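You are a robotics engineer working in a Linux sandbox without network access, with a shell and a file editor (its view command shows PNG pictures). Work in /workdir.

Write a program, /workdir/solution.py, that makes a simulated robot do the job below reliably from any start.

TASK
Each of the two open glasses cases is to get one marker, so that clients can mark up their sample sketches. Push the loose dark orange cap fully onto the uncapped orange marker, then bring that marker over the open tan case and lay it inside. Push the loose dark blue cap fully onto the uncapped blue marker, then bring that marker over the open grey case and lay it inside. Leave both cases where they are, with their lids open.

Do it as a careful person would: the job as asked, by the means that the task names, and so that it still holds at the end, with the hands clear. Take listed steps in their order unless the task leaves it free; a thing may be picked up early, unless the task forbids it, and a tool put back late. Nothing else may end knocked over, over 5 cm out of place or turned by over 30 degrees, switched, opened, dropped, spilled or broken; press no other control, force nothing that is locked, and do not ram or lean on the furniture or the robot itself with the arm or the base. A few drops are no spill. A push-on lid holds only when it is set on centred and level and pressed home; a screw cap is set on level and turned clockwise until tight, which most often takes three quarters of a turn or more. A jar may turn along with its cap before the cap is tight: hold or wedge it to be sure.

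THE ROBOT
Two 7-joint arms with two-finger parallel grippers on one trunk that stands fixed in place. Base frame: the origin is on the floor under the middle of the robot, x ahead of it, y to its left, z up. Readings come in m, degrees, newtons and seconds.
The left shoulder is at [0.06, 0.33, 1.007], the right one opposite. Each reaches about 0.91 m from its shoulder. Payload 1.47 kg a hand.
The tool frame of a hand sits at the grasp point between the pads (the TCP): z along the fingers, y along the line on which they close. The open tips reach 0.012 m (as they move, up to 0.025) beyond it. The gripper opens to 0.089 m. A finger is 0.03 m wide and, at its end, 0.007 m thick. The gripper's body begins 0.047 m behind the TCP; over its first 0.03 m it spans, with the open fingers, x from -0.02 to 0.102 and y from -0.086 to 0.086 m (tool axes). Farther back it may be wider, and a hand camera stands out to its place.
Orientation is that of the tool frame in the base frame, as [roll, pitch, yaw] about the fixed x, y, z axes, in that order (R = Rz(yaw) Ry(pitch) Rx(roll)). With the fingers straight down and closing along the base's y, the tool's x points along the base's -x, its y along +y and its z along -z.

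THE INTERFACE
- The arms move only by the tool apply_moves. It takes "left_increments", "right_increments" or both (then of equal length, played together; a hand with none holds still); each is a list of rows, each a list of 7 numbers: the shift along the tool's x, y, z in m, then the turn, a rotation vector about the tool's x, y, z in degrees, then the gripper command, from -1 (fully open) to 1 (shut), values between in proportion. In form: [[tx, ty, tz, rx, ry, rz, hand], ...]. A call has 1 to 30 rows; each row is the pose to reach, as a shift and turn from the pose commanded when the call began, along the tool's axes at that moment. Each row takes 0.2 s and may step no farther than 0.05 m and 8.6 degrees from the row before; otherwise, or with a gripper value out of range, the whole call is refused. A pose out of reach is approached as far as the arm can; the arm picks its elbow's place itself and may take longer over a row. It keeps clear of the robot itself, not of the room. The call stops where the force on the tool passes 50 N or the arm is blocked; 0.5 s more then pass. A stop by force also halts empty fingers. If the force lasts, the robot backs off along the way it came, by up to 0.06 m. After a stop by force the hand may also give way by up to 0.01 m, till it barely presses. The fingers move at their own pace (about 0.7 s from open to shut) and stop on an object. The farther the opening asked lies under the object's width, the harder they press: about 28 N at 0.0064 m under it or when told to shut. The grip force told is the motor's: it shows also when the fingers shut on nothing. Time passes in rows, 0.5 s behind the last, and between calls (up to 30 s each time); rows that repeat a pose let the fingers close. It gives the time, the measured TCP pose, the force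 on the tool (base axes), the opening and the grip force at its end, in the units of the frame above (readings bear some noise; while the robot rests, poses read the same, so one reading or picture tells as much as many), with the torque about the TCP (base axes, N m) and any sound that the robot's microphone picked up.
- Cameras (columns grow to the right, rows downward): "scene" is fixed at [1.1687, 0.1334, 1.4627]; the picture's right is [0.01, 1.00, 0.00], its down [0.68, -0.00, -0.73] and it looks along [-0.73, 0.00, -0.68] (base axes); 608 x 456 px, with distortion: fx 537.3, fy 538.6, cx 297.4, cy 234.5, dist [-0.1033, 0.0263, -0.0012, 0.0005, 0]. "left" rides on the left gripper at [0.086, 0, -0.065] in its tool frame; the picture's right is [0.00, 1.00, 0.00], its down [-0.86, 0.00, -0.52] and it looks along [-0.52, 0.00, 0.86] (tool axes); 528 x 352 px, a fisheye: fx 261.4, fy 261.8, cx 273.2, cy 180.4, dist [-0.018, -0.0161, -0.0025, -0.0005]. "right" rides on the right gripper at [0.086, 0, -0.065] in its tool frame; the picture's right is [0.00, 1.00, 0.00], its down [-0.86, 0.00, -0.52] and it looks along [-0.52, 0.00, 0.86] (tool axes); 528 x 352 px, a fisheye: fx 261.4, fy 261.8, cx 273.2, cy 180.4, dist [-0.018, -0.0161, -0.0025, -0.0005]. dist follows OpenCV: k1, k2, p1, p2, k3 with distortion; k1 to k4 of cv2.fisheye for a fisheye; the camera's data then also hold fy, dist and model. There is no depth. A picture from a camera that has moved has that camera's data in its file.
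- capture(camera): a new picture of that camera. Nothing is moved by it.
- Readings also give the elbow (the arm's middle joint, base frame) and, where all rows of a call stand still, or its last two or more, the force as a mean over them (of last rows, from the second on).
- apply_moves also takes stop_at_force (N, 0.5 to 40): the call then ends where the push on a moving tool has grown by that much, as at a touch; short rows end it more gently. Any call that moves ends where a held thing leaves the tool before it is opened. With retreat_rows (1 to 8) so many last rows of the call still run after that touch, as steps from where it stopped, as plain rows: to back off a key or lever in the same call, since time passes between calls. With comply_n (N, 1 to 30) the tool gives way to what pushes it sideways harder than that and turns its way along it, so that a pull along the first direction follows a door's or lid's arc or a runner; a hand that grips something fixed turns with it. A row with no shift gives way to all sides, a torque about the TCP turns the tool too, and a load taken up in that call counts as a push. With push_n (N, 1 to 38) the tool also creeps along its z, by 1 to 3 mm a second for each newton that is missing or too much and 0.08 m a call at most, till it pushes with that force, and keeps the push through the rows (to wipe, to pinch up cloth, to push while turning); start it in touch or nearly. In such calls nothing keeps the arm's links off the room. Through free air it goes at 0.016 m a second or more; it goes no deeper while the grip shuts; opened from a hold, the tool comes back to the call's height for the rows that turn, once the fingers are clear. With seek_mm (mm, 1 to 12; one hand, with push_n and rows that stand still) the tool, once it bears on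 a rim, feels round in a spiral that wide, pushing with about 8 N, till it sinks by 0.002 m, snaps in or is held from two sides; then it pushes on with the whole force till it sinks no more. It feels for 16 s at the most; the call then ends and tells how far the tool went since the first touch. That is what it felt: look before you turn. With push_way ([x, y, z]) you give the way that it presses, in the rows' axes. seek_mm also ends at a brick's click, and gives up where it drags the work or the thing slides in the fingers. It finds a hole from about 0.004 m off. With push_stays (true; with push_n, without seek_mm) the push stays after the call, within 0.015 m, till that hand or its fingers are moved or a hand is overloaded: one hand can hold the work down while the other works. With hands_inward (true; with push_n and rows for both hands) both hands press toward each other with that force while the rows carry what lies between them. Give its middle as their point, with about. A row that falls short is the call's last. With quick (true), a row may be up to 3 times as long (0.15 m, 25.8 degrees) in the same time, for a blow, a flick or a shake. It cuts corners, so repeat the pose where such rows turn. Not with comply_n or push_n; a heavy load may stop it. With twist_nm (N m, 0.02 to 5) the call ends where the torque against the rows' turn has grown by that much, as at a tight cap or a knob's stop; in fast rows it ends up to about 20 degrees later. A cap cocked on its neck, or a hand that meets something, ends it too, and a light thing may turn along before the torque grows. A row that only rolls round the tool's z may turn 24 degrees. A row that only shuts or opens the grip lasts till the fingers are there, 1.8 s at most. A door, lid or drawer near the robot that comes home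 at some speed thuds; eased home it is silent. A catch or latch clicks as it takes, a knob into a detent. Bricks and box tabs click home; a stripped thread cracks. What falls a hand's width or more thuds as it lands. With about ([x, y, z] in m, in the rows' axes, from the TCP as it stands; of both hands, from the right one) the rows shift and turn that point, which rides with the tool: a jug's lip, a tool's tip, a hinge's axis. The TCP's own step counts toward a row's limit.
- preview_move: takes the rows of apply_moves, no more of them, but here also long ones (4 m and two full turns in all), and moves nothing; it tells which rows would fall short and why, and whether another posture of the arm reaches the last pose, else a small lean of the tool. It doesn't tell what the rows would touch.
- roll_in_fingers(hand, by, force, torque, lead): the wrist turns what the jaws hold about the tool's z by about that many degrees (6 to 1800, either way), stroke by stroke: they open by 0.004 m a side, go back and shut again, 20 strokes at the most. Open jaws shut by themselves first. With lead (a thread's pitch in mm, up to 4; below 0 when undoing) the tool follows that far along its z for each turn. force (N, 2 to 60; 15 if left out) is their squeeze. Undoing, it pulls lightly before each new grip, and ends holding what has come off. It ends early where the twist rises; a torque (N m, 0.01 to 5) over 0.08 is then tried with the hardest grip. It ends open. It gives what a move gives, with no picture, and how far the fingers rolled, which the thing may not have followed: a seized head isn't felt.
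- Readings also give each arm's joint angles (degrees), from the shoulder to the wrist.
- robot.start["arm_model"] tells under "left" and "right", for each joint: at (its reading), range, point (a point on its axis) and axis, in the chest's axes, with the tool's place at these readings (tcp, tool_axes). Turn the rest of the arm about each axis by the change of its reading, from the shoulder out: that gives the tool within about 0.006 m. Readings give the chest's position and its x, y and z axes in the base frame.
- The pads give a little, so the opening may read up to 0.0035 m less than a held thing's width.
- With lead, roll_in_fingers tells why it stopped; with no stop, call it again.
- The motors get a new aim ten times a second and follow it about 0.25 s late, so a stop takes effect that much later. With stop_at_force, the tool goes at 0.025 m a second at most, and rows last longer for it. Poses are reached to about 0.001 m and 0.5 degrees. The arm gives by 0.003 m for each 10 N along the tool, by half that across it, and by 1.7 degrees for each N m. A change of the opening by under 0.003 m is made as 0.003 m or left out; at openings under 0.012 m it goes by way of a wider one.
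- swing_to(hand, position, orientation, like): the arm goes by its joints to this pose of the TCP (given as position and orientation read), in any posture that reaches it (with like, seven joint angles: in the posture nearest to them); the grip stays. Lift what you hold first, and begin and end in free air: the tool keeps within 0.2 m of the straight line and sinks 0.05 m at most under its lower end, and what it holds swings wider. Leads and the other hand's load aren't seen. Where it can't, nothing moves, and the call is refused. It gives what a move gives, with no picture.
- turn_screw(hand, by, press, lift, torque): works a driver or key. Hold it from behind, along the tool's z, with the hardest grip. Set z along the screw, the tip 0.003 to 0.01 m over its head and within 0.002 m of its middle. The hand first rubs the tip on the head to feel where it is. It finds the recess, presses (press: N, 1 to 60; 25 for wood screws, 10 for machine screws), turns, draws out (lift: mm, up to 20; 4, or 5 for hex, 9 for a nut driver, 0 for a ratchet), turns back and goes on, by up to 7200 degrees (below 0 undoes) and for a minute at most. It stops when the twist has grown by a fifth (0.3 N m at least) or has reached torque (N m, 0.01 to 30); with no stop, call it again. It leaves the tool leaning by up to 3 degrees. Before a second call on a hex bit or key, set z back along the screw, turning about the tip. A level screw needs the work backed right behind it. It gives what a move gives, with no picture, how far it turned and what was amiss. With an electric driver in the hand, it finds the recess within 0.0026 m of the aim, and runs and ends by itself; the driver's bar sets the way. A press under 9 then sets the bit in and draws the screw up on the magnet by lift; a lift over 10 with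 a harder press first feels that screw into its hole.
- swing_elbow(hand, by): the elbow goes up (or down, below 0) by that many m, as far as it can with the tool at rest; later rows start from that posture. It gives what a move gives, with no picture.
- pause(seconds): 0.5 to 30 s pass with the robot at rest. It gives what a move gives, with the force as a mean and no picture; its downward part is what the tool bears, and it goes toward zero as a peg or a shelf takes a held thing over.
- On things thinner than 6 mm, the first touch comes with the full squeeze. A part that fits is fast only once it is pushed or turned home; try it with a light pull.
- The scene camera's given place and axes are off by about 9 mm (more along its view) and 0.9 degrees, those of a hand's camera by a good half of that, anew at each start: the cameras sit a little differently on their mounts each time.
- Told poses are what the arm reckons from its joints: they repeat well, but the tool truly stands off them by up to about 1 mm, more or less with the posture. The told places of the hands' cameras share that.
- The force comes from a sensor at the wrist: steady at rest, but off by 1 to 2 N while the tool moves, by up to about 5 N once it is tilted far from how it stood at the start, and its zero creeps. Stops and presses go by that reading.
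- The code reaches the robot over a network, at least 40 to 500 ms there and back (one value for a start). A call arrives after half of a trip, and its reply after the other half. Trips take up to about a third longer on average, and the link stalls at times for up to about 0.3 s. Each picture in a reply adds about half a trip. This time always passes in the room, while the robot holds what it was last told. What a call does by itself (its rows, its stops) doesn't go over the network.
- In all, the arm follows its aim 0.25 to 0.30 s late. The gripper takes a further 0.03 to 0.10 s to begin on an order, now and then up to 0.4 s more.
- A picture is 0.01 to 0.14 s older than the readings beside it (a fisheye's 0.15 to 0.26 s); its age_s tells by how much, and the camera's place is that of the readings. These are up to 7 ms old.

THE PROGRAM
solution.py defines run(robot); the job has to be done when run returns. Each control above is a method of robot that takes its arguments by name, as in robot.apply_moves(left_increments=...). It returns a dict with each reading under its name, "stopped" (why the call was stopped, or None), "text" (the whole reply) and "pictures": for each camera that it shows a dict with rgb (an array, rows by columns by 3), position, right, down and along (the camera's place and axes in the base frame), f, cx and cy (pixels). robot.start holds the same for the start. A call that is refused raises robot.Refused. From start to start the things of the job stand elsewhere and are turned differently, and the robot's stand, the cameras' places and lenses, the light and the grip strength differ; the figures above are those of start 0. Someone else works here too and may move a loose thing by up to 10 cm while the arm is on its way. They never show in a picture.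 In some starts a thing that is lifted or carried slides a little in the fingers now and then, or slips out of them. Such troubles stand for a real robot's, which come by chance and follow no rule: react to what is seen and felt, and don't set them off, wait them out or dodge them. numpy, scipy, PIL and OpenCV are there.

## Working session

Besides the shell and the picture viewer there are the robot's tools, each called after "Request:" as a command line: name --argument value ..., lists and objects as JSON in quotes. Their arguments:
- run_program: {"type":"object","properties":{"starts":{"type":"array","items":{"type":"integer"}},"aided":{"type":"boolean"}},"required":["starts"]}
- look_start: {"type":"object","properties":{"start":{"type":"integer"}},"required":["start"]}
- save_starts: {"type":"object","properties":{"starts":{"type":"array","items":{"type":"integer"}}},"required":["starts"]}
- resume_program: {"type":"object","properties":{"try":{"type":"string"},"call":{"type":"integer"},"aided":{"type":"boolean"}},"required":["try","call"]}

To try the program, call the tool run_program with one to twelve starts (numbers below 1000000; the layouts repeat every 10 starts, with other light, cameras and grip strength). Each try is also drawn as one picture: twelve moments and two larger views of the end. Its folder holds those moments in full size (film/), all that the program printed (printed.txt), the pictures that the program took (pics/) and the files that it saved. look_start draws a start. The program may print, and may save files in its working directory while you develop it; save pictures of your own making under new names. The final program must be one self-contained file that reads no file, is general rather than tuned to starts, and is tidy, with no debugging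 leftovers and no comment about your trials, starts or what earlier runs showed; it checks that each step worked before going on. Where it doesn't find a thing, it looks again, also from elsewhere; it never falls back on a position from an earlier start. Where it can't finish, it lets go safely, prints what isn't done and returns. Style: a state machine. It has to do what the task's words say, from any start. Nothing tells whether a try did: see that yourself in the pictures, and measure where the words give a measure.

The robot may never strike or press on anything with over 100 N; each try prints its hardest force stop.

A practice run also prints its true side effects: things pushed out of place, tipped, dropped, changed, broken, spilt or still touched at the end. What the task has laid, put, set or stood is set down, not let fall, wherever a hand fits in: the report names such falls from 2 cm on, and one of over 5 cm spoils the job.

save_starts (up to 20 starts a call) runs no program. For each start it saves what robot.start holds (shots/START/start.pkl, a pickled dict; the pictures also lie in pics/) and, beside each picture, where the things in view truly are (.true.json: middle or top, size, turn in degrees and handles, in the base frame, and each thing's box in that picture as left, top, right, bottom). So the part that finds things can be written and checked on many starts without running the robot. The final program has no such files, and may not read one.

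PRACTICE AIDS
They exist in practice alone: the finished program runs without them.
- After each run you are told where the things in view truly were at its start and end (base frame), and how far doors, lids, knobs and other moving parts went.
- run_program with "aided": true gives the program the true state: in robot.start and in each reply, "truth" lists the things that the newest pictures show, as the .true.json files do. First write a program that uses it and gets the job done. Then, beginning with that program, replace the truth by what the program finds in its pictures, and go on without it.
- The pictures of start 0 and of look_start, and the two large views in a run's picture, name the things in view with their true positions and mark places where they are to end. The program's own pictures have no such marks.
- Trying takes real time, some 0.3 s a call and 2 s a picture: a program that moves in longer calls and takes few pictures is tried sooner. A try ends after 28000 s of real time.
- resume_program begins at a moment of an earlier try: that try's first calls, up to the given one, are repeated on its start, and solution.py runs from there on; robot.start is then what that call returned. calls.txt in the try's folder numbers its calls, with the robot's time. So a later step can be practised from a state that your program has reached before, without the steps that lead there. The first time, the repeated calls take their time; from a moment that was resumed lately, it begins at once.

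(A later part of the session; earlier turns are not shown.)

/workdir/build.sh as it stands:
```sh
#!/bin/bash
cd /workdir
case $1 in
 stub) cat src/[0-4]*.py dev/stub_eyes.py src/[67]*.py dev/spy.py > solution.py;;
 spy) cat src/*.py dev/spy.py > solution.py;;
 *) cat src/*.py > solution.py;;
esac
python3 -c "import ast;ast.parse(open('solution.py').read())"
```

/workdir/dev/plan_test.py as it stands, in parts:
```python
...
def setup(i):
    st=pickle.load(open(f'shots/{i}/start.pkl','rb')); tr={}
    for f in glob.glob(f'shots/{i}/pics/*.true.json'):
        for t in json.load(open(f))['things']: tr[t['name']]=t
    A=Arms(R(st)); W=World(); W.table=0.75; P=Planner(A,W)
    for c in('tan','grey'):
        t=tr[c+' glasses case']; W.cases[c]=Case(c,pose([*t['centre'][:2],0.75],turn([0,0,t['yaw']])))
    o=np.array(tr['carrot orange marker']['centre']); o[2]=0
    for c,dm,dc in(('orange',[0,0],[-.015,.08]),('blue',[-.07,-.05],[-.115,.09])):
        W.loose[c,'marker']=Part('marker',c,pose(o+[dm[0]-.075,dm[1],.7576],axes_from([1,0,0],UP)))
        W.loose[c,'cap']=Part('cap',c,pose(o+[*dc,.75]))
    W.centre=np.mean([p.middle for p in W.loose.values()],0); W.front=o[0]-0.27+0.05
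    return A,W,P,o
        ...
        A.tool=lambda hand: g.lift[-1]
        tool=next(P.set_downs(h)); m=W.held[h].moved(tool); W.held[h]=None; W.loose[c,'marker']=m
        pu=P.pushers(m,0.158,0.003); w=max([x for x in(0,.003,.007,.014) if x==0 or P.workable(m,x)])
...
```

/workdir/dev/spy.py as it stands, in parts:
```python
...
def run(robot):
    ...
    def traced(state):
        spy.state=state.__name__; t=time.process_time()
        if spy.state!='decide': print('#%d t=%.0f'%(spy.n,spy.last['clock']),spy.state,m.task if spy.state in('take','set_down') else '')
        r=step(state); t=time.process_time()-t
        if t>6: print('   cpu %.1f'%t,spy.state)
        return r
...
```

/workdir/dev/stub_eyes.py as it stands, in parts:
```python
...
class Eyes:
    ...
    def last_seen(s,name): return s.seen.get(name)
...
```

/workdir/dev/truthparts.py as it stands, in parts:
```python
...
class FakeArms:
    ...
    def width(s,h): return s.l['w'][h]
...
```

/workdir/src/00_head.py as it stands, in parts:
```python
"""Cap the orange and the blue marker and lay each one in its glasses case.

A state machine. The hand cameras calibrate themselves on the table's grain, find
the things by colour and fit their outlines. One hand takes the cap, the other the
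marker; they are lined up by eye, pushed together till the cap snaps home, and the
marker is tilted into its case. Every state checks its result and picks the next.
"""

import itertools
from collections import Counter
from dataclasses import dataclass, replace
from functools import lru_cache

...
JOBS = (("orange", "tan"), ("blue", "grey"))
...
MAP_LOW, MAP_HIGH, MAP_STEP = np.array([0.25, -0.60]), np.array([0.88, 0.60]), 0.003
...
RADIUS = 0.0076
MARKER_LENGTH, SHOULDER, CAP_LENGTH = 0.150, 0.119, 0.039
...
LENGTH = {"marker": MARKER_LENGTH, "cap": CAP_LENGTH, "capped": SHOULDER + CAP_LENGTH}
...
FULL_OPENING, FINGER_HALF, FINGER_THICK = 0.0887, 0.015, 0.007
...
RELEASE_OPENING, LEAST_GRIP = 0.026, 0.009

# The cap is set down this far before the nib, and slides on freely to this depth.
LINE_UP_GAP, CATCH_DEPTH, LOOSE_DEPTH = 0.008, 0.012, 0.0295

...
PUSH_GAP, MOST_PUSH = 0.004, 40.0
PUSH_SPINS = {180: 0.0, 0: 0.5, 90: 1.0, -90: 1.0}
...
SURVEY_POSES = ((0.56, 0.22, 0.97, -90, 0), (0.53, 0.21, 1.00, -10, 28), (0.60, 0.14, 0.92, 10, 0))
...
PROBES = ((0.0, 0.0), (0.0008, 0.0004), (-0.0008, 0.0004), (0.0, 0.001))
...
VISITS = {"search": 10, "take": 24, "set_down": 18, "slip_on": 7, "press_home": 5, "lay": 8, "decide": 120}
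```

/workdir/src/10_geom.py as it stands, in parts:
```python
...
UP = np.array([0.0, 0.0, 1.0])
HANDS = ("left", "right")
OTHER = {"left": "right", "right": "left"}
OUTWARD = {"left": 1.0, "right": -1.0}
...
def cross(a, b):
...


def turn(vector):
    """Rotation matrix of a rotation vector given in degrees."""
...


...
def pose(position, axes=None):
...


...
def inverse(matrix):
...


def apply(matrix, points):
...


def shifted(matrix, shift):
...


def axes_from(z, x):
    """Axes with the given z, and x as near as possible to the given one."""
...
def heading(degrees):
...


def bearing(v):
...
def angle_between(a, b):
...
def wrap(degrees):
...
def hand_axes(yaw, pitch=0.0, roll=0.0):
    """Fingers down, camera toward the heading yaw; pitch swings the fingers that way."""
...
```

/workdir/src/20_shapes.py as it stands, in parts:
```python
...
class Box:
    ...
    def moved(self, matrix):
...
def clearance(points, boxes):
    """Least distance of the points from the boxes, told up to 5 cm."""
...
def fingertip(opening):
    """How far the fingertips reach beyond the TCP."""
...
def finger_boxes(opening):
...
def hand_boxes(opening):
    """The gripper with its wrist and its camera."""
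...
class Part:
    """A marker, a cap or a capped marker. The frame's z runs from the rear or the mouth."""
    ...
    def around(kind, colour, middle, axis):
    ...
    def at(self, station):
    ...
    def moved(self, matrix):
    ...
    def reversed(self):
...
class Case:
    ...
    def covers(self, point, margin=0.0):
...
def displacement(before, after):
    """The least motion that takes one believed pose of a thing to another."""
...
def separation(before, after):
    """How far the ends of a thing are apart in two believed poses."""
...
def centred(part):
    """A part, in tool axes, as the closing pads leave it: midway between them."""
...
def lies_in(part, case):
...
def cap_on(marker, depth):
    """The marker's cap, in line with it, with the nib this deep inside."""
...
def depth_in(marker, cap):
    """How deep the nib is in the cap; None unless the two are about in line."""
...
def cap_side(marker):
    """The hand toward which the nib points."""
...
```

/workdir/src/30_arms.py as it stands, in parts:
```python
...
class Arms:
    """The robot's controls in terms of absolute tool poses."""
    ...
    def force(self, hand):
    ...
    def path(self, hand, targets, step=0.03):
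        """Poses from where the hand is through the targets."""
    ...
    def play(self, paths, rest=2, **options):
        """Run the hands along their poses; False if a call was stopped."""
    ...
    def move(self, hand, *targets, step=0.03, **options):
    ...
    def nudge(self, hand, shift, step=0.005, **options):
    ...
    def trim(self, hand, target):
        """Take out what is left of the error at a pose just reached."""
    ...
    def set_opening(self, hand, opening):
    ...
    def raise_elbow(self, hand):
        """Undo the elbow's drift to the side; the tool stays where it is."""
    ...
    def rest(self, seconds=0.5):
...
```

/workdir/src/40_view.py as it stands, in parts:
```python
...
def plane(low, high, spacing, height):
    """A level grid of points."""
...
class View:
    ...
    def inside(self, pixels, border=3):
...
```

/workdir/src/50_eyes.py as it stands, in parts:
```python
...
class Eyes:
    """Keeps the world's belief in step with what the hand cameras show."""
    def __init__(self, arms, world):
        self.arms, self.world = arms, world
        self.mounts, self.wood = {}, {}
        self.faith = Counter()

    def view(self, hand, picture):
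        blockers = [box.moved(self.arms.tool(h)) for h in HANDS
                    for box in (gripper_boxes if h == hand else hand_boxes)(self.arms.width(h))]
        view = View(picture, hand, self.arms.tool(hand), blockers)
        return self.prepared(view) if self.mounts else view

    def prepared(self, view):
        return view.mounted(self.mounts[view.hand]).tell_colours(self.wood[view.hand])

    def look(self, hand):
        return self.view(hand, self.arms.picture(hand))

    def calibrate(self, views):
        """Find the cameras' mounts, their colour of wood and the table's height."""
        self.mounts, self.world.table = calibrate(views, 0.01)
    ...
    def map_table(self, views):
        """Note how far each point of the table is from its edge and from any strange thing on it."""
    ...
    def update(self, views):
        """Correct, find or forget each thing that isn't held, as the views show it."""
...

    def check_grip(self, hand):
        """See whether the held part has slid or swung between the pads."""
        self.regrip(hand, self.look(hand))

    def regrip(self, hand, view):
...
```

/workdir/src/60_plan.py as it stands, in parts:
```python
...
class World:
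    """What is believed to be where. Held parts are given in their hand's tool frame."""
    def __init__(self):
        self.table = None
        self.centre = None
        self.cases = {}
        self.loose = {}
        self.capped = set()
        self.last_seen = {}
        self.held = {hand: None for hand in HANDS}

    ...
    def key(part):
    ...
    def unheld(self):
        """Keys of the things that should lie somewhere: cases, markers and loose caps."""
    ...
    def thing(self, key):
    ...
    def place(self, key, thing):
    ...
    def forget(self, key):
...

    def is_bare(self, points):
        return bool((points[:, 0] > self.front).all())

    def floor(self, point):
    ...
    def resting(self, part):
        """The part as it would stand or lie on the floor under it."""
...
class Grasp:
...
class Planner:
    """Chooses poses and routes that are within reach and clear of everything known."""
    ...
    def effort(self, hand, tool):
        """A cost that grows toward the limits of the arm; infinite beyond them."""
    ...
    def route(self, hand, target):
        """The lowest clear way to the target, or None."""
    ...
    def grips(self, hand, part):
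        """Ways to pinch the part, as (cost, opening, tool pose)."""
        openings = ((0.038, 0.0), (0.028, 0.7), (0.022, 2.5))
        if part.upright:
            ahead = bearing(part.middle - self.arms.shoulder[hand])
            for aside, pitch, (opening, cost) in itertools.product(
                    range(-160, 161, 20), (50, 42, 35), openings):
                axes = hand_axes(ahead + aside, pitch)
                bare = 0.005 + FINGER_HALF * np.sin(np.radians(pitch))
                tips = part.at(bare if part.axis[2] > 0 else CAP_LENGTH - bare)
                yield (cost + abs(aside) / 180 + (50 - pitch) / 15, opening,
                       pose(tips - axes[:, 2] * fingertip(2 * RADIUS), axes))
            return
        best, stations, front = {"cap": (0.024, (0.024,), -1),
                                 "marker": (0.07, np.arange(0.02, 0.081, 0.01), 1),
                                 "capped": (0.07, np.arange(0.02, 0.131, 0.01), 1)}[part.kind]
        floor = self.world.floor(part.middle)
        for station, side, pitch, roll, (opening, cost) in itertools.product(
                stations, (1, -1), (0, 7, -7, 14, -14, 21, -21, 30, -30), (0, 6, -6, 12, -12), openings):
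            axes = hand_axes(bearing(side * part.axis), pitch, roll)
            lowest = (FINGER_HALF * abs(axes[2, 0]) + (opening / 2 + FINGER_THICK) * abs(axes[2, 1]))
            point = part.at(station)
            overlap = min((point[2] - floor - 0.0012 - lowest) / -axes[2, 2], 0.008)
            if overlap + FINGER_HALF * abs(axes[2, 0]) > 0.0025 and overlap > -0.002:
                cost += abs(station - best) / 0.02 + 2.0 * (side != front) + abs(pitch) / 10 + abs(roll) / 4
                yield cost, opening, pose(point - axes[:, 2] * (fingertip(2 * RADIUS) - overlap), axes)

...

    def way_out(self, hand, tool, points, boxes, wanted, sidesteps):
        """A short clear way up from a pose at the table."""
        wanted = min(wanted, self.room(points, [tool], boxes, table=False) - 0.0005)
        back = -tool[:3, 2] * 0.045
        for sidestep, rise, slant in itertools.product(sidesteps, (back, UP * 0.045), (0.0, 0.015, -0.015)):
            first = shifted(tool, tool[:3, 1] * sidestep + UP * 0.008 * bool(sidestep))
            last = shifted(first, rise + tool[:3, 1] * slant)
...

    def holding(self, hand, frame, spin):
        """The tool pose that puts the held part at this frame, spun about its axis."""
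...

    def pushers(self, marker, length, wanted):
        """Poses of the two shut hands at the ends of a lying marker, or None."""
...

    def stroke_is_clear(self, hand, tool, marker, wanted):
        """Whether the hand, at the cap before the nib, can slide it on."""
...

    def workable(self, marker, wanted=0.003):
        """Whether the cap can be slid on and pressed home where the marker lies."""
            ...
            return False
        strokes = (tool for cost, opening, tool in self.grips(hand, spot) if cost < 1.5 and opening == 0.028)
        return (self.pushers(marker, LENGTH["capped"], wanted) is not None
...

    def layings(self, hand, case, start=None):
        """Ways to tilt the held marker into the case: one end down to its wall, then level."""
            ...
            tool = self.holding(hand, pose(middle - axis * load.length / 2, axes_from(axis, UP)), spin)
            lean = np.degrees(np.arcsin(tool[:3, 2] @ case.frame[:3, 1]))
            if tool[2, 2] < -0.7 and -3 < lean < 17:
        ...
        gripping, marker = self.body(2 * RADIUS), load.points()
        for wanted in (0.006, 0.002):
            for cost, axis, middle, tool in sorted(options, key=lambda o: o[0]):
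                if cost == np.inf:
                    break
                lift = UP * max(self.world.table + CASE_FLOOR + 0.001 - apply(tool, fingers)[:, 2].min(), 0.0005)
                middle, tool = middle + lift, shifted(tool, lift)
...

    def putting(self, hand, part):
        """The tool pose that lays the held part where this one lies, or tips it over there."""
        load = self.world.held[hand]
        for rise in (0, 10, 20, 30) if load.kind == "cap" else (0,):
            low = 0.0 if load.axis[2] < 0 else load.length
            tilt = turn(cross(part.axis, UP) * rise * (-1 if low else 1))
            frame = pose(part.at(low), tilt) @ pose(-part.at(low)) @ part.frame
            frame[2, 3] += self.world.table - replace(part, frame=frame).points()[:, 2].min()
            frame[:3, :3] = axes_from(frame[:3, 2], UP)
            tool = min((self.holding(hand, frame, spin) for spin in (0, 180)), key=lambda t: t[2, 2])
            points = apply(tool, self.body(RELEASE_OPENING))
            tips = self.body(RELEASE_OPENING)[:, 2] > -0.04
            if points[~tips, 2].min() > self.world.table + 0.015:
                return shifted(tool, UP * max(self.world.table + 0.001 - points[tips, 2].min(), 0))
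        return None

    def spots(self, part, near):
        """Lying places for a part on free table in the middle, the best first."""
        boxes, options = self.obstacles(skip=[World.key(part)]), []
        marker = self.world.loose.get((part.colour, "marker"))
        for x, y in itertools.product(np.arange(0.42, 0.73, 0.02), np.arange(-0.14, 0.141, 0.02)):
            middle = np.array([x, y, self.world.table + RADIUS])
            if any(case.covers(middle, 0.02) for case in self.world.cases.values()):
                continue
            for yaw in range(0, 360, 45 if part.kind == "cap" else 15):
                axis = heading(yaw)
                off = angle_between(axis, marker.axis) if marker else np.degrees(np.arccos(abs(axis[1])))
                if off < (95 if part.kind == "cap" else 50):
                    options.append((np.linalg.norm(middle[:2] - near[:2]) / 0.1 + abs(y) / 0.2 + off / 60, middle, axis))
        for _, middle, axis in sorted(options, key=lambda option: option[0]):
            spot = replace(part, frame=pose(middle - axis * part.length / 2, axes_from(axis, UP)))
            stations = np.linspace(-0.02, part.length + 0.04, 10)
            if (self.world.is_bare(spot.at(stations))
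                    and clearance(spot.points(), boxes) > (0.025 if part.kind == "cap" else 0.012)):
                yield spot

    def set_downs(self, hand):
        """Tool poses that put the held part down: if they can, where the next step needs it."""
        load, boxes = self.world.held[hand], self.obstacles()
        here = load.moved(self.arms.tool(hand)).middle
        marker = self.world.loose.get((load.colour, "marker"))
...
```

```bash
cd /workdir && cp -r src src_bak1 && python3 - <<'EOF'
import re
p='src/60_plan.py'; s=open(p).read()
s=s.replace('''        self.table = None
        self.centre = None
''','''        self.table = None
        self.centre = None
        self.space = None
''')
s=s.replace('''    def is_bare(self, points):
        return bool((points[:, 0] > self.front).all())
''','''    def is_bare(self, points, margin):
        """Whether the points keep this far from the table's edge and from strange things."""
        cells = np.clip(np.rint((points[:, :2] - MAP_LOW) / MAP_STEP).astype(int), 0, np.subtract(self.space.shape, 1))
        return bool((self.space[cells[:, 0], cells[:, 1]] > margin).all())
''')
s=s.replace('''        self.arms, self.world = arms, world

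    def obstacles(''','''        self.arms, self.world = arms, world
        self.setbacks = 0

    def supposing(self, part, hand=None, tool=None):
        """A planner for the world with this part taken away, or held by a hand that took it at this pose."""
        world = copy(self.world)
        world.loose = {key: other for key, other in world.loose.items() if key != World.key(part)}
        if hand:
            world.held = {**world.held, hand: part.moved(inverse(tool))}
        return Planner(self.arms, world)

    def ranked(self, options):
        """The options of finite cost, the cheapest first; each setback stirs their order more."""
        stir = np.random.default_rng(self.setbacks).random(len(options)) * min(self.setbacks, 3)
        order = np.argsort(stir + [option[0] for option in options], kind="stable")
        return [options[k] for k in order if options[k][0] < np.inf]

    def obstacles(''')

a=s.index("        best, stations, front = {"); b=s.index("    def way_out(")
s=s[:a]+'''        best, stations, front = {"cap": (CAP_GRIP, CAP_GRIP + np.array([0, -0.008, 0.008, -0.016]), -1),
                                 "marker": (0.07, np.arange(0.01, 0.111, 0.01), 1),
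                                 "capped": (0.07, np.arange(0.01, 0.151, 0.01), 1)}[part.kind]
        floor = self.world.floor(part.middle)
        depths = (0.008, 0.004) if part.middle[2] > floor + RADIUS + 0.002 else (0.008,)
        for side, pitch, roll in itertools.product((1, -1), (0, 7, -7, 14, -14, 21, -21, 30, -30), (0, 6, -6, 12, -12)):
            axes = hand_axes(bearing(side * part.axis), pitch, roll)
            turn_cost = 2.0 * (side != front) + abs(pitch) / 10 + abs(roll) / 4
            for station, depth, (opening, cost) in itertools.product(stations, depths, openings):
                lowest = FINGER_HALF * abs(axes[2, 0]) + (opening / 2 + FINGER_THICK) * abs(axes[2, 1])
                point = part.at(station)
                overlap = min((point[2] - floor - 0.0012 - lowest) / -axes[2, 2], depth)
                if overlap + FINGER_HALF * abs(axes[2, 0]) > 0.0025 and overlap > -0.002:
                    cost += turn_cost + 7.5 * abs(station - best) / part.length + (depths[0] - depth) / 0.002
                    yield cost, opening, pose(point - axes[:, 2] * (fingertip(2 * RADIUS) - overlap), axes)

    def grasps(self, hand, part, suits=None):
        """Clear grasps of a loose part, the best first; suits may refuse a tool pose."""
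        boxes = self.obstacles(skip=[World.key(part)])
        options = self.ranked([(cost + self.effort(hand, tool), opening, tool) for cost, opening, tool in self.grips(hand, part)])
        rooms = {}
        for wanted, dearest in ((0.009, 4.5), (0.005, 9.0), (0.0015, np.inf)):
            for k, (cost, opening, tool) in enumerate(options):
                if cost > dearest:
                    continue
                points = self.body(opening)
                if k not in rooms:
                    low = apply(tool, points[points[:, 2] < -0.04])[:, 2].min() < self.world.table + 0.008
                    rooms[k] = 0.0 if low else self.room(points, [tool], boxes, table=False)
                if rooms[k] < wanted or (suits and not suits(tool)):
                    continue
                hover = self.way_out(hand, tool, points, boxes, wanted, (0.0,))
                loaded = self.body(2 * RADIUS, part.moved(inverse(tool)))
                lift = hover and self.way_out(hand, tool, loaded, boxes, wanted, (0.0, 0.015, -0.015))
                if lift:
                    yield Grasp(opening, hover[-1], tool, lift)

    def can_take(self, part):
        return any(next(self.grasps(hand, part), None) for hand in HANDS)

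    def foresight(self, hand, part):
        """A test whether, taken at a tool pose, the part can go to its next place without a new grip."""
        case, marker = self.world.cases.get(dict(JOBS)[part.colour]), self.world.loose.get((part.colour, "marker"))
        answers = {}

        def suits(tool):
            load = part.moved(inverse(tool))
            hold = (*np.rint(load.axis * 8), round(load.middle[0] / 0.03))
            if hold not in answers:
                then = self.supposing(part, hand, tool)
                answers[hold] = (then.lining_up(hand, marker) if part.kind == "cap" else next(then.layings(hand, case), None))
            return answers[hold] is not None

        return suits if (part.kind == "capped" and case) or (part.kind == "cap" and marker and not part.upright) else None

'''+s[b:]

a=s.index("    def pushers("); b=s.index("    def stroke_is_clear(")
s=s[:a]+'''    def pokes(self, hand, point, way, swings, sweep, boxes, wanted):
        """Poses of the shut hand behind a point on the table, ready to push this way, as (cost, pose)."""
        points, options = self.body(0.0), []
        for spin, swing, slant in itertools.product(PUSH_SPINS, swings, (0, 5, -5)):
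            axes = turn(way * swing) @ turn(cross(way, UP) * slant) @ hand_axes(bearing(way) + spin)
            fingers = points[points[:, 2] > fingertip(0.0) - 2 * RADIUS] @ axes.T
            tips = axes[:, 2] * fingertip(0.0)
            position = point - tips - way * ((fingers - tips) @ way).max()
            position[2] = self.world.table + 0.002 - fingers[:, 2].min()
            tool = pose(position, axes)
            options.append((PUSH_SPINS[spin] + abs(swing) / 7 + abs(slant) / 3 + self.effort(hand, tool), tool))
        for cost, tool in self.ranked(options):
            if self.room(points, [shifted(tool, shift) for shift in sweep], boxes, table=False) >= wanted:
                yield cost, tool

    def pushers(self, marker, length, wanted):
        """Poses of the two shut hands at the ends of a lying marker, or None."""
        if abs(marker.axis[1]) < 0.6:
            return None
        boxes, found = self.obstacles(skip=[(marker.colour, "marker"), (marker.colour, "cap")]), {}
        for hand in HANDS:
            way = -OUTWARD[hand] * np.sign(marker.axis[1]) * marker.axis
            end = marker.at(length / 2) - way * (length / 2 + PUSH_GAP)
            sweep = (0, way * 0.012, -way * 0.008, UP * 0.03)
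            found[hand] = list(itertools.islice(self.pokes(hand, end, way, (0, 7, -7, 14, -14), sweep, boxes, wanted), 6))
            if not found[hand]:
                return None
        for (_, left), (_, right) in sorted(itertools.product(*found.values()), key=lambda p: p[0][0] + p[1][0]):
            if self.room(self.body(0.0), [left], [box.moved(right) for box in hand_boxes(0.0)], table=False) > 0.045:
                return {"left": left, "right": right}
        return None

    def shoves(self, part):
        """Strokes (hand, start, end) of a shut hand that push a part to where it can be taken."""
        boxes, points = self.obstacles(skip=[World.key(part)]), part.points()
        yaws = bearing(part.axis) + np.arange(0, 360, 30 if part.kind == "cap" else 180)
        for distance, way in itertools.product((0.04, 0.08, 0.13), [heading(yaw) for yaw in yaws]):
            there = part.moved(pose(way * distance))
            strides = np.outer(np.linspace(0, distance, int(distance / 0.015) + 1), way)
            if (min(clearance(points + stride, boxes) for stride in strides) < -0.002
                    or not self.world.is_bare(there.middle[None], 0.01) or not self.can_take(there)):
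                continue
            behind = part.middle + way * (((points - part.middle) @ way).min() - PUSH_GAP)
            for aside, hand in itertools.product((0, 0.006, -0.006, 0.012, -0.012), self.nearest(part.middle)):
                for _, tool in self.pokes(hand, behind + cross(UP, way) * aside, way, (0, 14, -14, 28, -28, 42, -42),
                                          (UP * 0.03, *strides), boxes, 0.0015):
                    end = shifted(tool, way * (distance + PUSH_GAP))
                    fingers = [box.moved(tool) for box in finger_boxes(0.0)]
                    if self.effort(hand, end) < np.inf and clearance(behind - way * 0.005 + np.zeros((1, 3)), fingers) < 0:
                        yield hand, tool, end

    def nearest(self, point):
        return sorted(HANDS, key=lambda hand: np.linalg.norm(point - self.arms.shoulder[hand]))

'''+s[b:]
s=s.replace("if cost < 1.5 and opening == 0.028)","if cost < 1.5 and opening == 0.028)")
s=s.replace("lean = np.degrees(np.arcsin(tool[:3, 2] @ case.frame[:3, 1]))","lean = 90 - angle_between(tool[:3, 2], case.frame[:3, 1])")
s=s.replace('''        for wanted in (0.006, 0.002):
            for cost, axis, middle, tool in sorted(options, key=lambda o: o[0]):
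                if cost == np.inf:
                    break
''','''        for wanted in (0.006, 0.002):
            for _, axis, middle, tool in self.ranked(options):
''')
a=s.index("    def putting(")
s=s[:a]+'''    def putting(self, hand, part):
        """The tool pose that lays the held part where this one lies, or tips it over there; None if there's none."""
        load, body = self.world.held[hand], self.body(RELEASE_OPENING)
        tips = body[:, 2] > -0.04
        for rise in (0, 10, 20, 30) if load.kind == "cap" else (0,):
            low = 0.0 if load.axis[2] < 0 else load.length
            tilt = turn(cross(part.axis, UP) * rise * (-1 if low else 1))
            frame = pose(part.at(low), tilt) @ pose(-part.at(low)) @ part.frame
            frame[2, 3] += self.world.table - replace(part, frame=frame).points()[:, 2].min()
            frame[:3, :3] = axes_from(frame[:3, 2], UP)
            tool = min((self.holding(hand, frame, spin) for spin in (0, 180)), key=lambda t: t[2, 2])
            heights = apply(tool, body)[:, 2] - self.world.table
            if heights[~tips].min() > 0.015:
                tool = shifted(tool, UP * max(0.001 - heights[tips].min(), 0))
                clear = self.effort(hand, tool) < 3 and self.room(
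                    body, [tool, shifted(tool, UP * 0.04)], self.obstacles(), table=False) > 0.005
                return tool if clear else None
        return None

    def lining_up(self, hand, marker):
        """The tool pose that lays the held cap before the marker's nib, or None."""
        return self.putting(hand, cap_on(marker, -LINE_UP_GAP)) if abs(self.world.held[hand].axis[2]) < 0.55 else None

    def spots(self, part, gap, margin, like=None):
        """Places near a part where it could lie: across the table's middle or, if given, along this direction."""
        boxes, options = self.obstacles(), []
        offs = {yaw: angle_between(heading(yaw), like) if like is not None else abs(90 - yaw % 180)
                for yaw in range(0, 360, 45 if part.kind == "cap" else 15)}
        for x, y in itertools.product(np.arange(0.42, 0.73, 0.02), np.arange(-0.14, 0.141, 0.02)):
            middle = np.array([x, y, self.world.table + RADIUS])
            if not any(case.covers(middle, 0.02) for case in self.world.cases.values()):
                cost = np.linalg.norm(middle[:2] - part.middle[:2]) / 0.1 + abs(y) / 0.2
                options += [(cost + off / 60, middle, yaw) for yaw, off in offs.items() if off < (95 if part.kind == "cap" else 50)]
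        for _, middle, yaw in self.ranked(options):
            spot = Part.around(part.kind, part.colour, middle, heading(yaw))
            if (self.world.is_bare(spot.at(np.linspace(-0.02, part.length + 0.04, 10)), margin)
                    and clearance(spot.points(), boxes) > gap):
                yield spot

    def set_downs(self, hand, wanted):
        """Tool poses that put the held part down: a wanted one, if they can, where the next step needs it."""
        part = self.world.held[hand].moved(self.arms.tool(hand))
        marker = self.world.loose.get((part.colour, "marker"))
        if wanted and part.kind == "marker":
            for room in (0.014, 0.007):
                for spot in self.spots(part, 0.012, 0.05):
                    tool = self.putting(hand, spot)
                    if tool is not None and self.workable(spot, room):
                        yield tool
        elif wanted and marker and self.workable(marker):
            tool = self.lining_up(hand, marker)
            if tool is not None:
                yield tool
        for gap, margin in ((0.025 if wanted else 0.05, 0.05), (0.012, 0.02)):
            for spot in self.spots(part, gap, margin, marker.axis if marker else None):
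                tool = self.putting(hand, spot)
                if tool is not None:
                    yield tool
'''
open(p,'w').write(s)

p='src/00_head.py'; s=open(p).read()
a=s.index('import itertools')
s='''"""Cap the orange and the blue marker and lay each one in its glasses case.

A state machine. The hand cameras calibrate themselves on the table's grain, find
the things by colour and fit their outlines. A marker is laid across the table, its
cap is tipped over, lined up with the nib and slid on, and the two shut hands squeeze
the pair till the cap snaps home. Then the marker is tilted into its case. Every
state checks its result, and the next one is picked from what is seen and felt.
"""

'''+s[a:]
s=s.replace("from collections import Counter\n","from collections import Counter\nfrom copy import copy\n")
s=s.replace('''# The cap is set down this far before the nib, and slides on freely to this depth.
LINE_UP_GAP, CATCH_DEPTH, LOOSE_DEPTH = 0.008, 0.012, 0.0295''','''# The cap is held this far from its mouth, is set down this far before the nib, and slides on to these depths.
CAP_GRIP, LINE_UP_GAP = 0.024, 0.008
ENTRY_DEPTH, CATCH_DEPTH, LOOSE_DEPTH = 0.007, 0.012, 0.0295''')
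s=re.sub(r'VISITS = .*','VISITS = {"search": 16, "take": 36, "set_down": 26, "shove": 5, "slip_on": 10, "press_home": 10, "lay": 10, "decide": 160}',s)
open(p,'w').write(s)
EOF
cat > src/70_machine.py <<'EOF'


# ---------------------------------------------------------------- the job

class Machine:
    """Each state is a method that does one step, checks it and returns the next state."""

    def __init__(self, robot):
        self.arms, self.world = Arms(robot), World()
        self.eyes = Eyes(self.arms, self.world)
        self.planner = Planner(self.arms, self.world)
        self.done, self.skipped = set(), set()
        self.visits = Counter()
        self.hand, self.target, self.choosy = HANDS[0], None, False

    def run(self):
        state = self.survey
        while state:
            self.visits[self.job, state.__name__] += 1
            if self.visits[self.job, state.__name__] > VISITS.get(state.__name__, np.inf):
                state = self.give_up
            state = self.step(state)

    def step(self, state):
        try:
            return state()
        except self.arms.robot.Refused as refusal:
            print("A call was refused:", refusal)
            self.arms.rest()
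            return None if state == self.finish else self.setback()

    def setback(self):
        """Note that a step has failed, so that the next try is planned differently."""
        self.planner.setbacks += 1
        return self.decide

    # ---- the job in hand

    @property
    def job(self):
        return next((job for job in JOBS if job[0] not in self.done | self.skipped), None)

    @property
    def case(self):
        return self.world.cases.get(self.job[1])

    @property
    def marker(self):
        return self.world.loose.get((self.job[0], "marker"))

    @property
    def cap(self):
        return self.world.loose.get((self.job[0], "cap"))

    def missing(self):
        """Keys of the things that the job needs and whose place isn't known."""
        return [key for key in self.world.unheld() if key[0] in self.job and not self.world.thing(key)]

    # ---- moves that several states use

    def observe(self, *hands):
        self.eyes.update([self.eyes.look(hand) for hand in hands])

    def rise(self, *hands):
        self.arms.play({hand: self.arms.path(hand, [shifted(self.arms.tool(hand), UP * 0.045)], 0.01) for hand in hands})

    def travel(self, hand, target):
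        """Go to the target by a clear way; False if there's none, or if the load is lost."""
        self.arms.raise_elbow(hand)
        for _ in range(2):
            way = self.planner.route(hand, target)
            if way is None:
                return False
            self.arms.move(hand, *way, step=0.016 if self.world.held[hand] else 0.03)
            if not self.grips_hold():
                return False
            if np.linalg.norm(self.arms.tool(hand)[:3, 3] - target[:3, 3]) < 0.004:
                return True
        return False

    def grips_hold(self):
        """False, with the belief put right, if a held thing has left the fingers."""
        lost = [hand for hand in HANDS if self.world.held[hand] and self.arms.width(hand) < LEAST_GRIP]
        for hand in lost:
            part, self.world.held[hand] = self.world.held[hand].moved(self.arms.tool(hand)), None
            self.world.last_seen[World.key(part)] = part.middle
            print(f"The {' '.join(World.key(part))} slipped out of the {hand} hand.")
            self.arms.rest(2.0)
        return not lost

    def park(self, hand, busy=None):
        """Get the hand up and aside, and away from the point where the other one will be busy."""
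        def aside(spot):
            return (OUTWARD[hand] * spot[1] > 0.28 and spot[2] > self.world.table + 0.12
                    and (busy is None or OUTWARD[hand] * (spot[1] - busy[1]) > 0.2))

        if aside(self.arms.tool(hand)[:3, 3]):
            return True
        for y, x in itertools.product((0.32, 0.40, 0.48, 0.56), self.world.centre[0] + np.array([-0.03, 0.05, -0.1, 0.12])):
            target = pose([x, OUTWARD[hand] * y, self.world.table + 0.16], hand_axes(0))
            if aside(target[:3, 3]) and self.planner.effort(hand, target) < 1 and self.travel(hand, target):
                return True
        return False

    def pinch(self, hand, key, suits):
        """Hover over a loose part, look again, go down and shut the fingers; the grasp if it holds."""
        self.park(OTHER[hand], self.world.loose[key].middle)
        believed = self.world.loose[key]
        for grasp in itertools.islice(self.planner.grasps(hand, believed, suits), 0, 40, 4):
            if self.arms.opening[hand] != grasp.opening:
                self.arms.set_opening(hand, grasp.opening)
            if self.travel(hand, grasp.hover):
                break
        else:
            self.setback()
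            return None
        self.observe(hand)
        part = self.world.loose.get(key)
        if not part or separation(believed, part) > 0.003:
            return None
        target = displacement(believed, part) @ grasp.pose
        self.arms.move(hand, shifted(grasp.hover, target[:3, 3] - grasp.pose[:3, 3]))
        arrived = self.arms.move(hand, target, step=0.005, stop_at_force=7)
        if arrived or np.linalg.norm(self.arms.tool(hand)[:3, 3] - target[:3, 3]) < 0.0025:
            if arrived:
                self.arms.trim(hand, target)
            else:
                self.arms.nudge(hand, UP * 0.0008)
            self.observe(hand)
            if key in self.world.loose and separation(part, self.world.loose[key]) < 0.004:
                self.arms.set_opening(hand, 0.0)
                if LEAST_GRIP < self.arms.width(hand) < 2 * RADIUS + 0.003:
                    self.world.held[hand] = centred(self.world.forget(key).moved(inverse(self.arms.tool(hand))))
                    self.done.discard(key[0])
                    return grasp
                print(f"The {hand} hand missed the {' '.join(key)}.")
                self.arms.set_opening(hand, grasp.opening)
        self.arms.move(hand, grasp.hover, step=0.012)
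        self.observe(hand)
        if key in self.world.loose and separation(part, self.world.loose[key]) < 0.01:
            self.setback()
        return None

    def let_go(self, hand):
        part = self.world.held[hand].moved(self.arms.tool(hand))
        self.arms.set_opening(hand, RELEASE_OPENING)
        self.world.held[hand] = None
        self.world.place(World.key(part), self.world.resting(part))

    def lookouts(self, around):
        """Hands and poses from which to look over the table, first around a given point."""
        spots = [] if around is None else [(around[0], around[1], 0.17), (around[0], around[1], 0.27)]
        x = self.world.centre[0]
        spots += [(x + dx, y, 0.25) for dx in (-0.03, 0.12) for y in (0.0, 0.18, -0.18, 0.40, -0.40)]
        for x, y, height in spots:
            spot = np.array([x, y, self.world.table + height])
            for hand in self.planner.nearest(spot):
                ahead = bearing(spot - self.arms.shoulder[hand])
                targets = [pose(spot - heading(ahead) * back, hand_axes(ahead, pitch))
                           for back, pitch in ((0.04, 20), (0.08, 30), (0.14, 35))]
                target = next((t for t in targets if self.planner.effort(hand, t) < 1.5), None)
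                if target is not None:
                    yield hand, target
                    break

    # ---- states

    def survey(self):
        """Look over the table with both hands; calibrate the cameras and find the things."""
        views = [self.eyes.view(hand, self.arms.robot.start["pictures"][hand]) for hand in HANDS]
        for x, y, z, yaw, pitch in SURVEY_POSES:
            paths = {hand: self.arms.path(hand, [pose([x, y * OUTWARD[hand], z], hand_axes(yaw * OUTWARD[hand], pitch))])
                     for hand in HANDS}
            self.arms.play(paths, rest=3)
            views += [self.eyes.look(hand) for hand in HANDS]
        self.eyes.calibrate(views)
        self.eyes.update(views)
        self.eyes.map_table(views)
        middles = [part.middle for part in self.world.loose.values()]
        self.world.centre = np.mean(middles or [self.arms.tool(hand)[:3, 3] for hand in HANDS], axis=0)
        return self.decide

    def decide(self):
        """Pick the next step from what is held and what lies where."""
        self.grips_hold()
        if self.job is None:
            return self.finish
        for hand, part in self.world.held.items():
            if part:
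                self.hand = hand
                return self.lay if part.kind == "capped" and part.colour == self.job[0] and self.case else self.set_down
        if self.missing():
            return self.search
        marker, cap = self.marker, self.cap
        if marker.kind == "capped":
            return self.fetch(marker, self.planner.nearest(self.case.middle))
        depth = depth_in(marker, cap)
        if depth is not None and depth > CATCH_DEPTH:
            if self.planner.pushers(marker, MARKER_LENGTH + CAP_LENGTH - depth, 0.002):
                return self.press_home
        elif self.planner.workable(marker):
            if depth is not None and depth > -2.5 * LINE_UP_GAP:
                return self.slip_on
            return self.fetch(cap, [cap_side(marker), OTHER[cap_side(marker)]])
        return self.fetch(marker, self.planner.nearest(self.case.middle))

    def fetch(self, part, hands):
        """Choose how to get at a part: to take it, to take a neighbour away first, or to push it clear."""
        for self.choosy, self.hand in itertools.product((True, False), hands[::-1] if self.planner.setbacks % 2 else hands):
            if next(self.planner.grasps(self.hand, part, self.choosy and self.planner.foresight(self.hand, part)), None):
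                self.target = World.key(part)
                return self.take
        if part.kind == "capped" and lies_in(part, self.case):
            return self.confirm
        for self.target, other in self.world.loose.items():
            near = other is not part and clearance(part.points(), other.boxes()) < 0.05
            if near and self.planner.supposing(other).can_take(part):
                for self.hand in self.planner.nearest(other.middle):
                    if next(self.planner.grasps(self.hand, other), None):
                        return self.take
        self.target = World.key(part)
        return self.shove

    def search(self):
        """Look again, from more places, for whatever the job lacks."""
        for hand, target in self.lookouts(self.world.last_seen.get(self.missing()[0])):
            self.park(OTHER[hand], target[:3, 3])
            if self.travel(hand, target):
                if self.arms.width(hand) < 0.06:
                    self.arms.set_opening(hand, FULL_OPENING)
                self.observe(hand)
            if not self.missing():
                break
        return self.decide

    def take(self):
        """Pinch a loose part and lift it."""
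        hand, part = self.hand, self.world.loose[self.target]
        grasp = self.pinch(hand, self.target, self.choosy and self.planner.foresight(hand, part))
        if grasp:
            carry = self.arms.tool(hand) @ inverse(grasp.pose)
            self.arms.move(hand, *(carry @ p for p in grasp.lift), step=0.012)
        return self.decide

    def shove(self):
        """Push a part that can't be pinched along the table, with the shut fingers."""
        part = self.world.loose[self.target]
        for hand, start, end in itertools.islice(self.planner.shoves(part), 0, 12, 3):
            self.park(OTHER[hand], part.middle)
            self.arms.set_opening(hand, RELEASE_OPENING)
            if self.travel(hand, shifted(start, UP * 0.03)):
                self.observe(hand)
                if self.target in self.world.loose and separation(part, self.world.loose[self.target]) < 0.003:
                    self.arms.set_opening(hand, 0.0)
                    self.arms.move(hand, start, end, step=0.004, stop_at_force=5)
                    self.rise(hand)
                    self.arms.set_opening(hand, RELEASE_OPENING)
                    self.observe(hand)
                return self.decide
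        self.world.forget(self.target)
        return self.setback()

    def set_down(self):
        """Put the held part on the table; a cap is laid on its side."""
        hand = self.hand
        self.eyes.check_grip(hand)
        wanted = self.job is not None and self.world.held[hand].colour == self.job[0]
        for tool in itertools.islice(self.planner.set_downs(hand, wanted), 8):
            self.park(OTHER[hand], tool[:3, 3])
            if self.travel(hand, shifted(tool, UP * 0.02)):
                self.eyes.check_grip(hand)
                if self.arms.move(hand, shifted(tool, UP * 0.009), step=0.004, stop_at_force=5):
                    self.arms.move(hand, tool, step=0.002, stop_at_force=4)
                if self.grips_hold():
                    self.let_go(hand)
                    self.rise(hand)
                    self.observe(hand)
            if not self.world.held[hand]:
                return self.decide
        return self.setback()

    def slip_on(self):
        """Pinch the cap where it lies before the nib and slide it on along the table."""
        marker, cap, hand = self.marker, self.cap, cap_side(self.marker)

        def suits(tool):
            station = (apply(tool, UP * fingertip(2 * RADIUS)) - cap.at(0.0)) @ cap.axis
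            return abs(station - CAP_GRIP) < 0.004 and self.planner.stroke_is_clear(hand, tool, marker, 0.002)

        if not self.pinch(hand, World.key(cap), suits):
            return self.decide
        level = self.arms.tool(hand)[2, 3]
        for offset in PROBES:
            depths = (-0.004, ENTRY_DEPTH, CATCH_DEPTH + 0.004)
            stuck = next((depth for depth in depths if not self.slide(hand, level, depth, *offset)), None)
            if stuck is None:
                self.slide(hand, level, LOOSE_DEPTH, *offset)
            elif stuck == ENTRY_DEPTH and self.world.held[hand] and self.marker:
                self.slide(hand, level, -LINE_UP_GAP, *offset)
                self.eyes.turn_round(hand)
            if stuck in (None, ENTRY_DEPTH) or not (self.world.held[hand] and self.marker):
                break
        if self.world.held[hand]:
            self.let_go(hand)
        self.rise(hand)
        self.observe(hand)
        return self.decide

    def slide(self, hand, level, depth, aside, up):
        """Move the held cap along the table till the nib is this deep in it; False if the marker gives way."""
        marker = self.marker
        if not (marker and self.world.held[hand]):
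            return False
        cap = self.world.held[hand].moved(self.arms.tool(hand))
        mouth = marker.at(MARKER_LENGTH - depth) + cross(UP, marker.axis) * aside
        swing = turn(UP * wrap(bearing(marker.axis) - bearing(cap.axis)))
        target = pose(mouth, swing) @ pose(-cap.at(0.0)) @ self.arms.tool(hand)
        target[2, 3] = level + 0.0002 + up
        self.arms.move(hand, target, step=0.003)
        self.arms.trim(hand, target)
        if not self.grips_hold():
            return False
        self.observe(hand)
        return bool(self.marker) and separation(marker, self.marker) < 0.004

    def press_home(self):
        """Squeeze the marker end to end between the shut hands till the cap snaps on."""
        marker, cap = self.marker, self.cap
        length = MARKER_LENGTH + CAP_LENGTH - depth_in(marker, cap)
        tools = self.planner.pushers(marker, length, 0.002)
        for hand in (cap_side(marker), OTHER[cap_side(marker)]):
            if self.arms.opening[hand] != RELEASE_OPENING:
                self.arms.set_opening(hand, RELEASE_OPENING)
            if not self.travel(hand, shifted(tools[hand], UP * 0.03)):
                return self.setback()
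        self.observe(*HANDS)
        if self.missing() or max(separation(marker, self.marker), separation(cap, self.cap)) > 0.003:
            return self.decide
        for hand in HANDS:
            self.arms.set_opening(hand, 0.0)
        seated = (all(self.arms.move(hand, tools[hand], step=0.004, stop_at_force=6) for hand in HANDS)
                  and self.squeeze(-np.sign(marker.axis[1]) * marker.axis, length + 2 * PUSH_GAP - LENGTH["capped"]))
        if seated:
            middle = self.marker.at(length / 2)
            self.world.forget(World.key(cap))
            self.world.capped.add(cap.colour)
            self.world.place(World.key(marker), Part.around("capped", marker.colour, middle, marker.axis))
            self.planner.setbacks = 0
        self.rise(*HANDS)
        for hand in HANDS:
            self.arms.set_opening(hand, RELEASE_OPENING)
        self.observe(*HANDS)
        return self.decide if seated else self.setback()

    def squeeze(self, way, slack):
        """Push harder step by step; True if the cap snaps, or has gone all the way under the most force."""
        def close_in(step):
            self.arms.play({hand: self.arms.path(hand, [shifted(self.arms.tool(hand), way * OUTWARD[hand] * step)], 0.002)
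                            for hand in HANDS})
            span = (self.arms.tool("right") - self.arms.tool("left"))[:3, 3] @ way
            return np.array([-span, (self.arms.force("right") - self.arms.force("left")) @ way / 2])

        start = close_in(0.0)
        seated, closed, push = False, 0.0, 0.0
        for _ in range(40):
            closed, push = close_in(0.002 if push < MOST_PUSH - 4 else 0.001) - start
            snapped = "snap" in self.arms.reading.get("heard", "")
            if snapped or push > MOST_PUSH or closed > slack + 0.015 or self.arms.reading["stopped"]:
                seated = snapped or (push > MOST_PUSH and abs(closed - slack) < 0.006)
                break
        tight = closed
        for _ in range(10):
            closed, push = close_in(-0.002 - max(push, 0) / 3000) - start
            if closed < tight - 0.006:
                break
        return seated

    def lay(self):
        """Bring the capped marker over its case, look, and lay it inside."""
        hand, start = self.hand, None
        self.park(OTHER[hand], self.case.middle)
        self.eyes.check_grip(hand)
        for _ in range(4):
            believed, load = self.case, self.world.held[hand]
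            for laying in itertools.islice(self.planner.layings(hand, believed, start), 0, 24, 3):
                if self.travel(hand, laying.hover):
                    break
                if not self.world.held[hand]:
                    return self.decide
            else:
                self.setback()
                return self.set_down
            view = self.eyes.look(hand)
            self.eyes.regrip(hand, view)
            self.eyes.update([view])
            if not self.case:
                return self.decide
            start = self.arms.tool(hand)
            if separation(believed, self.case) < 0.004 and separation(load, self.world.held[hand]) < 0.004:
                break
        laying = next(self.planner.layings(hand, self.case, start), None)
        if laying is None or not self.travel(hand, laying.steps[0]):
            return self.setback() if self.world.held[hand] else self.decide
        self.arms.move(hand, *laying.steps[1:], step=0.004, stop_at_force=6)
        if not self.grips_hold():
            self.arms.move(hand, laying.leave, step=0.012)
            return self.decide
        if self.arms.tool(hand)[2, 3] > laying.steps[-1][2, 3] + 0.004:
            self.arms.move(hand, laying.hover, step=0.01)
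            return self.setback()
        self.let_go(hand)
        self.arms.move(hand, laying.leave, step=0.012)
        self.observe(hand)
        return self.confirm

    def confirm(self):
        """See that the capped marker lies on the floor of its case."""
        if self.missing():
            self.search()
        if not self.missing() and lies_in(self.marker, self.case):
            self.done.add(self.job[0])
            self.planner.setbacks = 0
        return self.decide

    def give_up(self):
        """Leave this job, with nothing in the hands."""
        for self.hand in HANDS:
            if self.world.held[self.hand]:
                self.set_down()
            if self.world.held[self.hand]:
                tool = self.arms.tool(self.hand)
                body = apply(tool, self.planner.body(2 * RADIUS, self.world.held[self.hand]))
                self.arms.nudge(self.hand, UP * (self.world.table - body[:, 2].min()), stop_at_force=3)
                self.let_go(self.hand)
                self.rise(self.hand)
        if self.job is None:
            return self.finish
        self.skipped.add(self.job[0])
        self.planner.setbacks = 0
        return self.decide

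    def finish(self):
        """Take the hands away and tell how it went."""
        for hand in HANDS:
            self.park(hand)
        for colour, case in JOBS:
            if colour not in self.done:
                print(f"Not done: the {colour} marker does not lie capped in the {case} case.")
        if len(self.done) == len(JOBS):
            print("Both markers are capped and lie in their cases.")
        return None


def run(robot):
    Machine(robot).run()
EOF
python3 - <<'EOF'
p='/workdir/src/50_eyes.py'; s=open(p).read()
s=s.replace('''    def check_grip(self, hand):''','''    def turn_round(self, hand):
        """Believe that the held cap points the other way."""
        self.world.held[hand] = self.world.held[hand].reversed()
        self.faith[World.key(self.world.held[hand])] = 0.3

    def check_grip(self, hand):''')
open(p,'w').write(s)
p='/workdir/dev/spy.py'; s=open(p).read()
s=s.replace("m.task if spy.state in('take','set_down') else ''","*([m.hand,*m.target,'' if m.choosy else 'any'] if spy.state in('take','shove') else []),'sb%d'%m.planner.setbacks if m.planner.setbacks else ''")
open(p,'w').write(s)
p='/workdir/dev/plan_test.py'; s=open(p).read()
s=s.replace("W.front=o[0]-0.27+0.05","G=plane(MAP_LOW,MAP_HIGH,MAP_STEP,0); W.space=np.minimum(G[...,0]-(o[0]-0.27),0.80-G[...,0]+0.03)").replace("P.set_downs(h)","P.set_downs(h,True)")
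open(p,'w').write(s)
EOF
export OMP_NUM_THREADS=1 OPENBLAS_NUM_THREADS=1; ./build.sh spy && python3 dev/plan_test.py
```

```text
0 o=[0.695 0.02 ] | orange left [0.64 0.12] yaw -90 w 0.014 push -180/0 -90/0 cap right lean 35 -> [0.68 0.08] rise 30 2.8s | blue right [0.66 0.  ] yaw 90 w 0.014 push -180/0 -90/0 cap left lean 50 -> [0.58 0.14] rise 10 0.9s
1 o=[0.695 0.02 ] | orange left [0.52 0.  ] yaw 90 w 0.014 push 90/0 -180/0 cap left lean 50 -> [0.68 0.12] rise 10 2.9s | blue right [0.58 0.  ] yaw 75 w 0.014 push -180/0 90/0 cap left lean 50 -> [0.6  0.14] rise 10 2.4s
2 o=[ 0.695 -0.03 ] | orange left [0.64 0.08] yaw -90 w 0.014 push -180/7 -90/0 cap right lean 35 -> [0.68 0.06] rise 30 4.6s | blue right [ 0.6 -0. ] yaw 75 w 0.014 push -180/0 90/0 cap left lean 35 -> [0.56 0.04] rise 30 2.9s
3 o=[ 0.695 -0.03 ] | orange left [0.52 0.  ] yaw 90 w 0.014 push -180/0 -180/0 cap left lean 50 -> [ 0.68 -0.02] rise 10 1.2s | blue right [ 0.62 -0.06] yaw -105 w 0.014 push -180/0 -180/0 cap right lean 50 -> [0.56 0.08] rise 10 3.9s
4 o=[ 0.695 -0.03 ] | orange left [0.52 0.  ] yaw 90 w 0.014 push -180/0 -180/0 cap left lean 35 -> [0.68 0.08] rise 30 5.0s | blue right [ 0.64 -0.08] yaw 90 w 0.014 push -180/0 -90/7 cap left lean 50 -> [0.56 0.02] rise 10 0.6s
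5 o=[ 0.645 -0.03 ] | orange left [0.68 0.  ] yaw 90 w 0.014 push -180/0 -180/0 cap left lean 50 -> [0.64 0.02] rise 10 0.5s | blue right [ 0.6  -0.04] yaw 90 w 0.014 push -180/0 -180/7 cap left lean 50 -> [0.52 0.04] rise 10 1.3s
6 o=[0.695 0.02 ] | orange left [0.64 0.12] yaw -90 w 0.014 push -180/0 -180/0 cap right lean 35 -> [0.68 0.08] rise 30 2.9s | blue right [0.62 0.04] yaw 90 w 0.014 push -180/0 -90/0 cap left lean 50 -> [0.56 0.08] rise 10 6.3s
7 o=[0.645 0.02 ] | orange left [0.68 0.  ] yaw -75 w 0.014 push -180/0 -180/0 cap right lean 35 -> [0.62 0.06] rise 30 1.1s | blue right [ 0.58 -0.02] yaw 90 w 0.014 push -180/0 -90/0 cap left lean 50 -> [0.52 0.08] rise 10 0.5s
8 o=[ 0.595 -0.03 ] | orange left [ 0.62 -0.04] yaw 90 w 0.014 push -180/0 -180/0 cap left lean 50 -> [0.6  0.08] rise 10 0.8s | blue right [ 0.54 -0.06] yaw 90 w 0.014 push -180/0 -180/0 cap left lean 50 -> [0.5  0.08] rise 10 0.8s
9 o=[ 0.645 -0.03 ] | orange left [0.68 0.  ] yaw 90 w 0.014 push -180/0 -180/0 cap left lean 50 -> [0.6  0.02] rise 10 0.5s | blue right [ 0.58 -0.08] yaw 90 w 0.014 push -180/0 -180/0 cap left lean 50 -> [0.5  0.02] rise 10 0.4s
```

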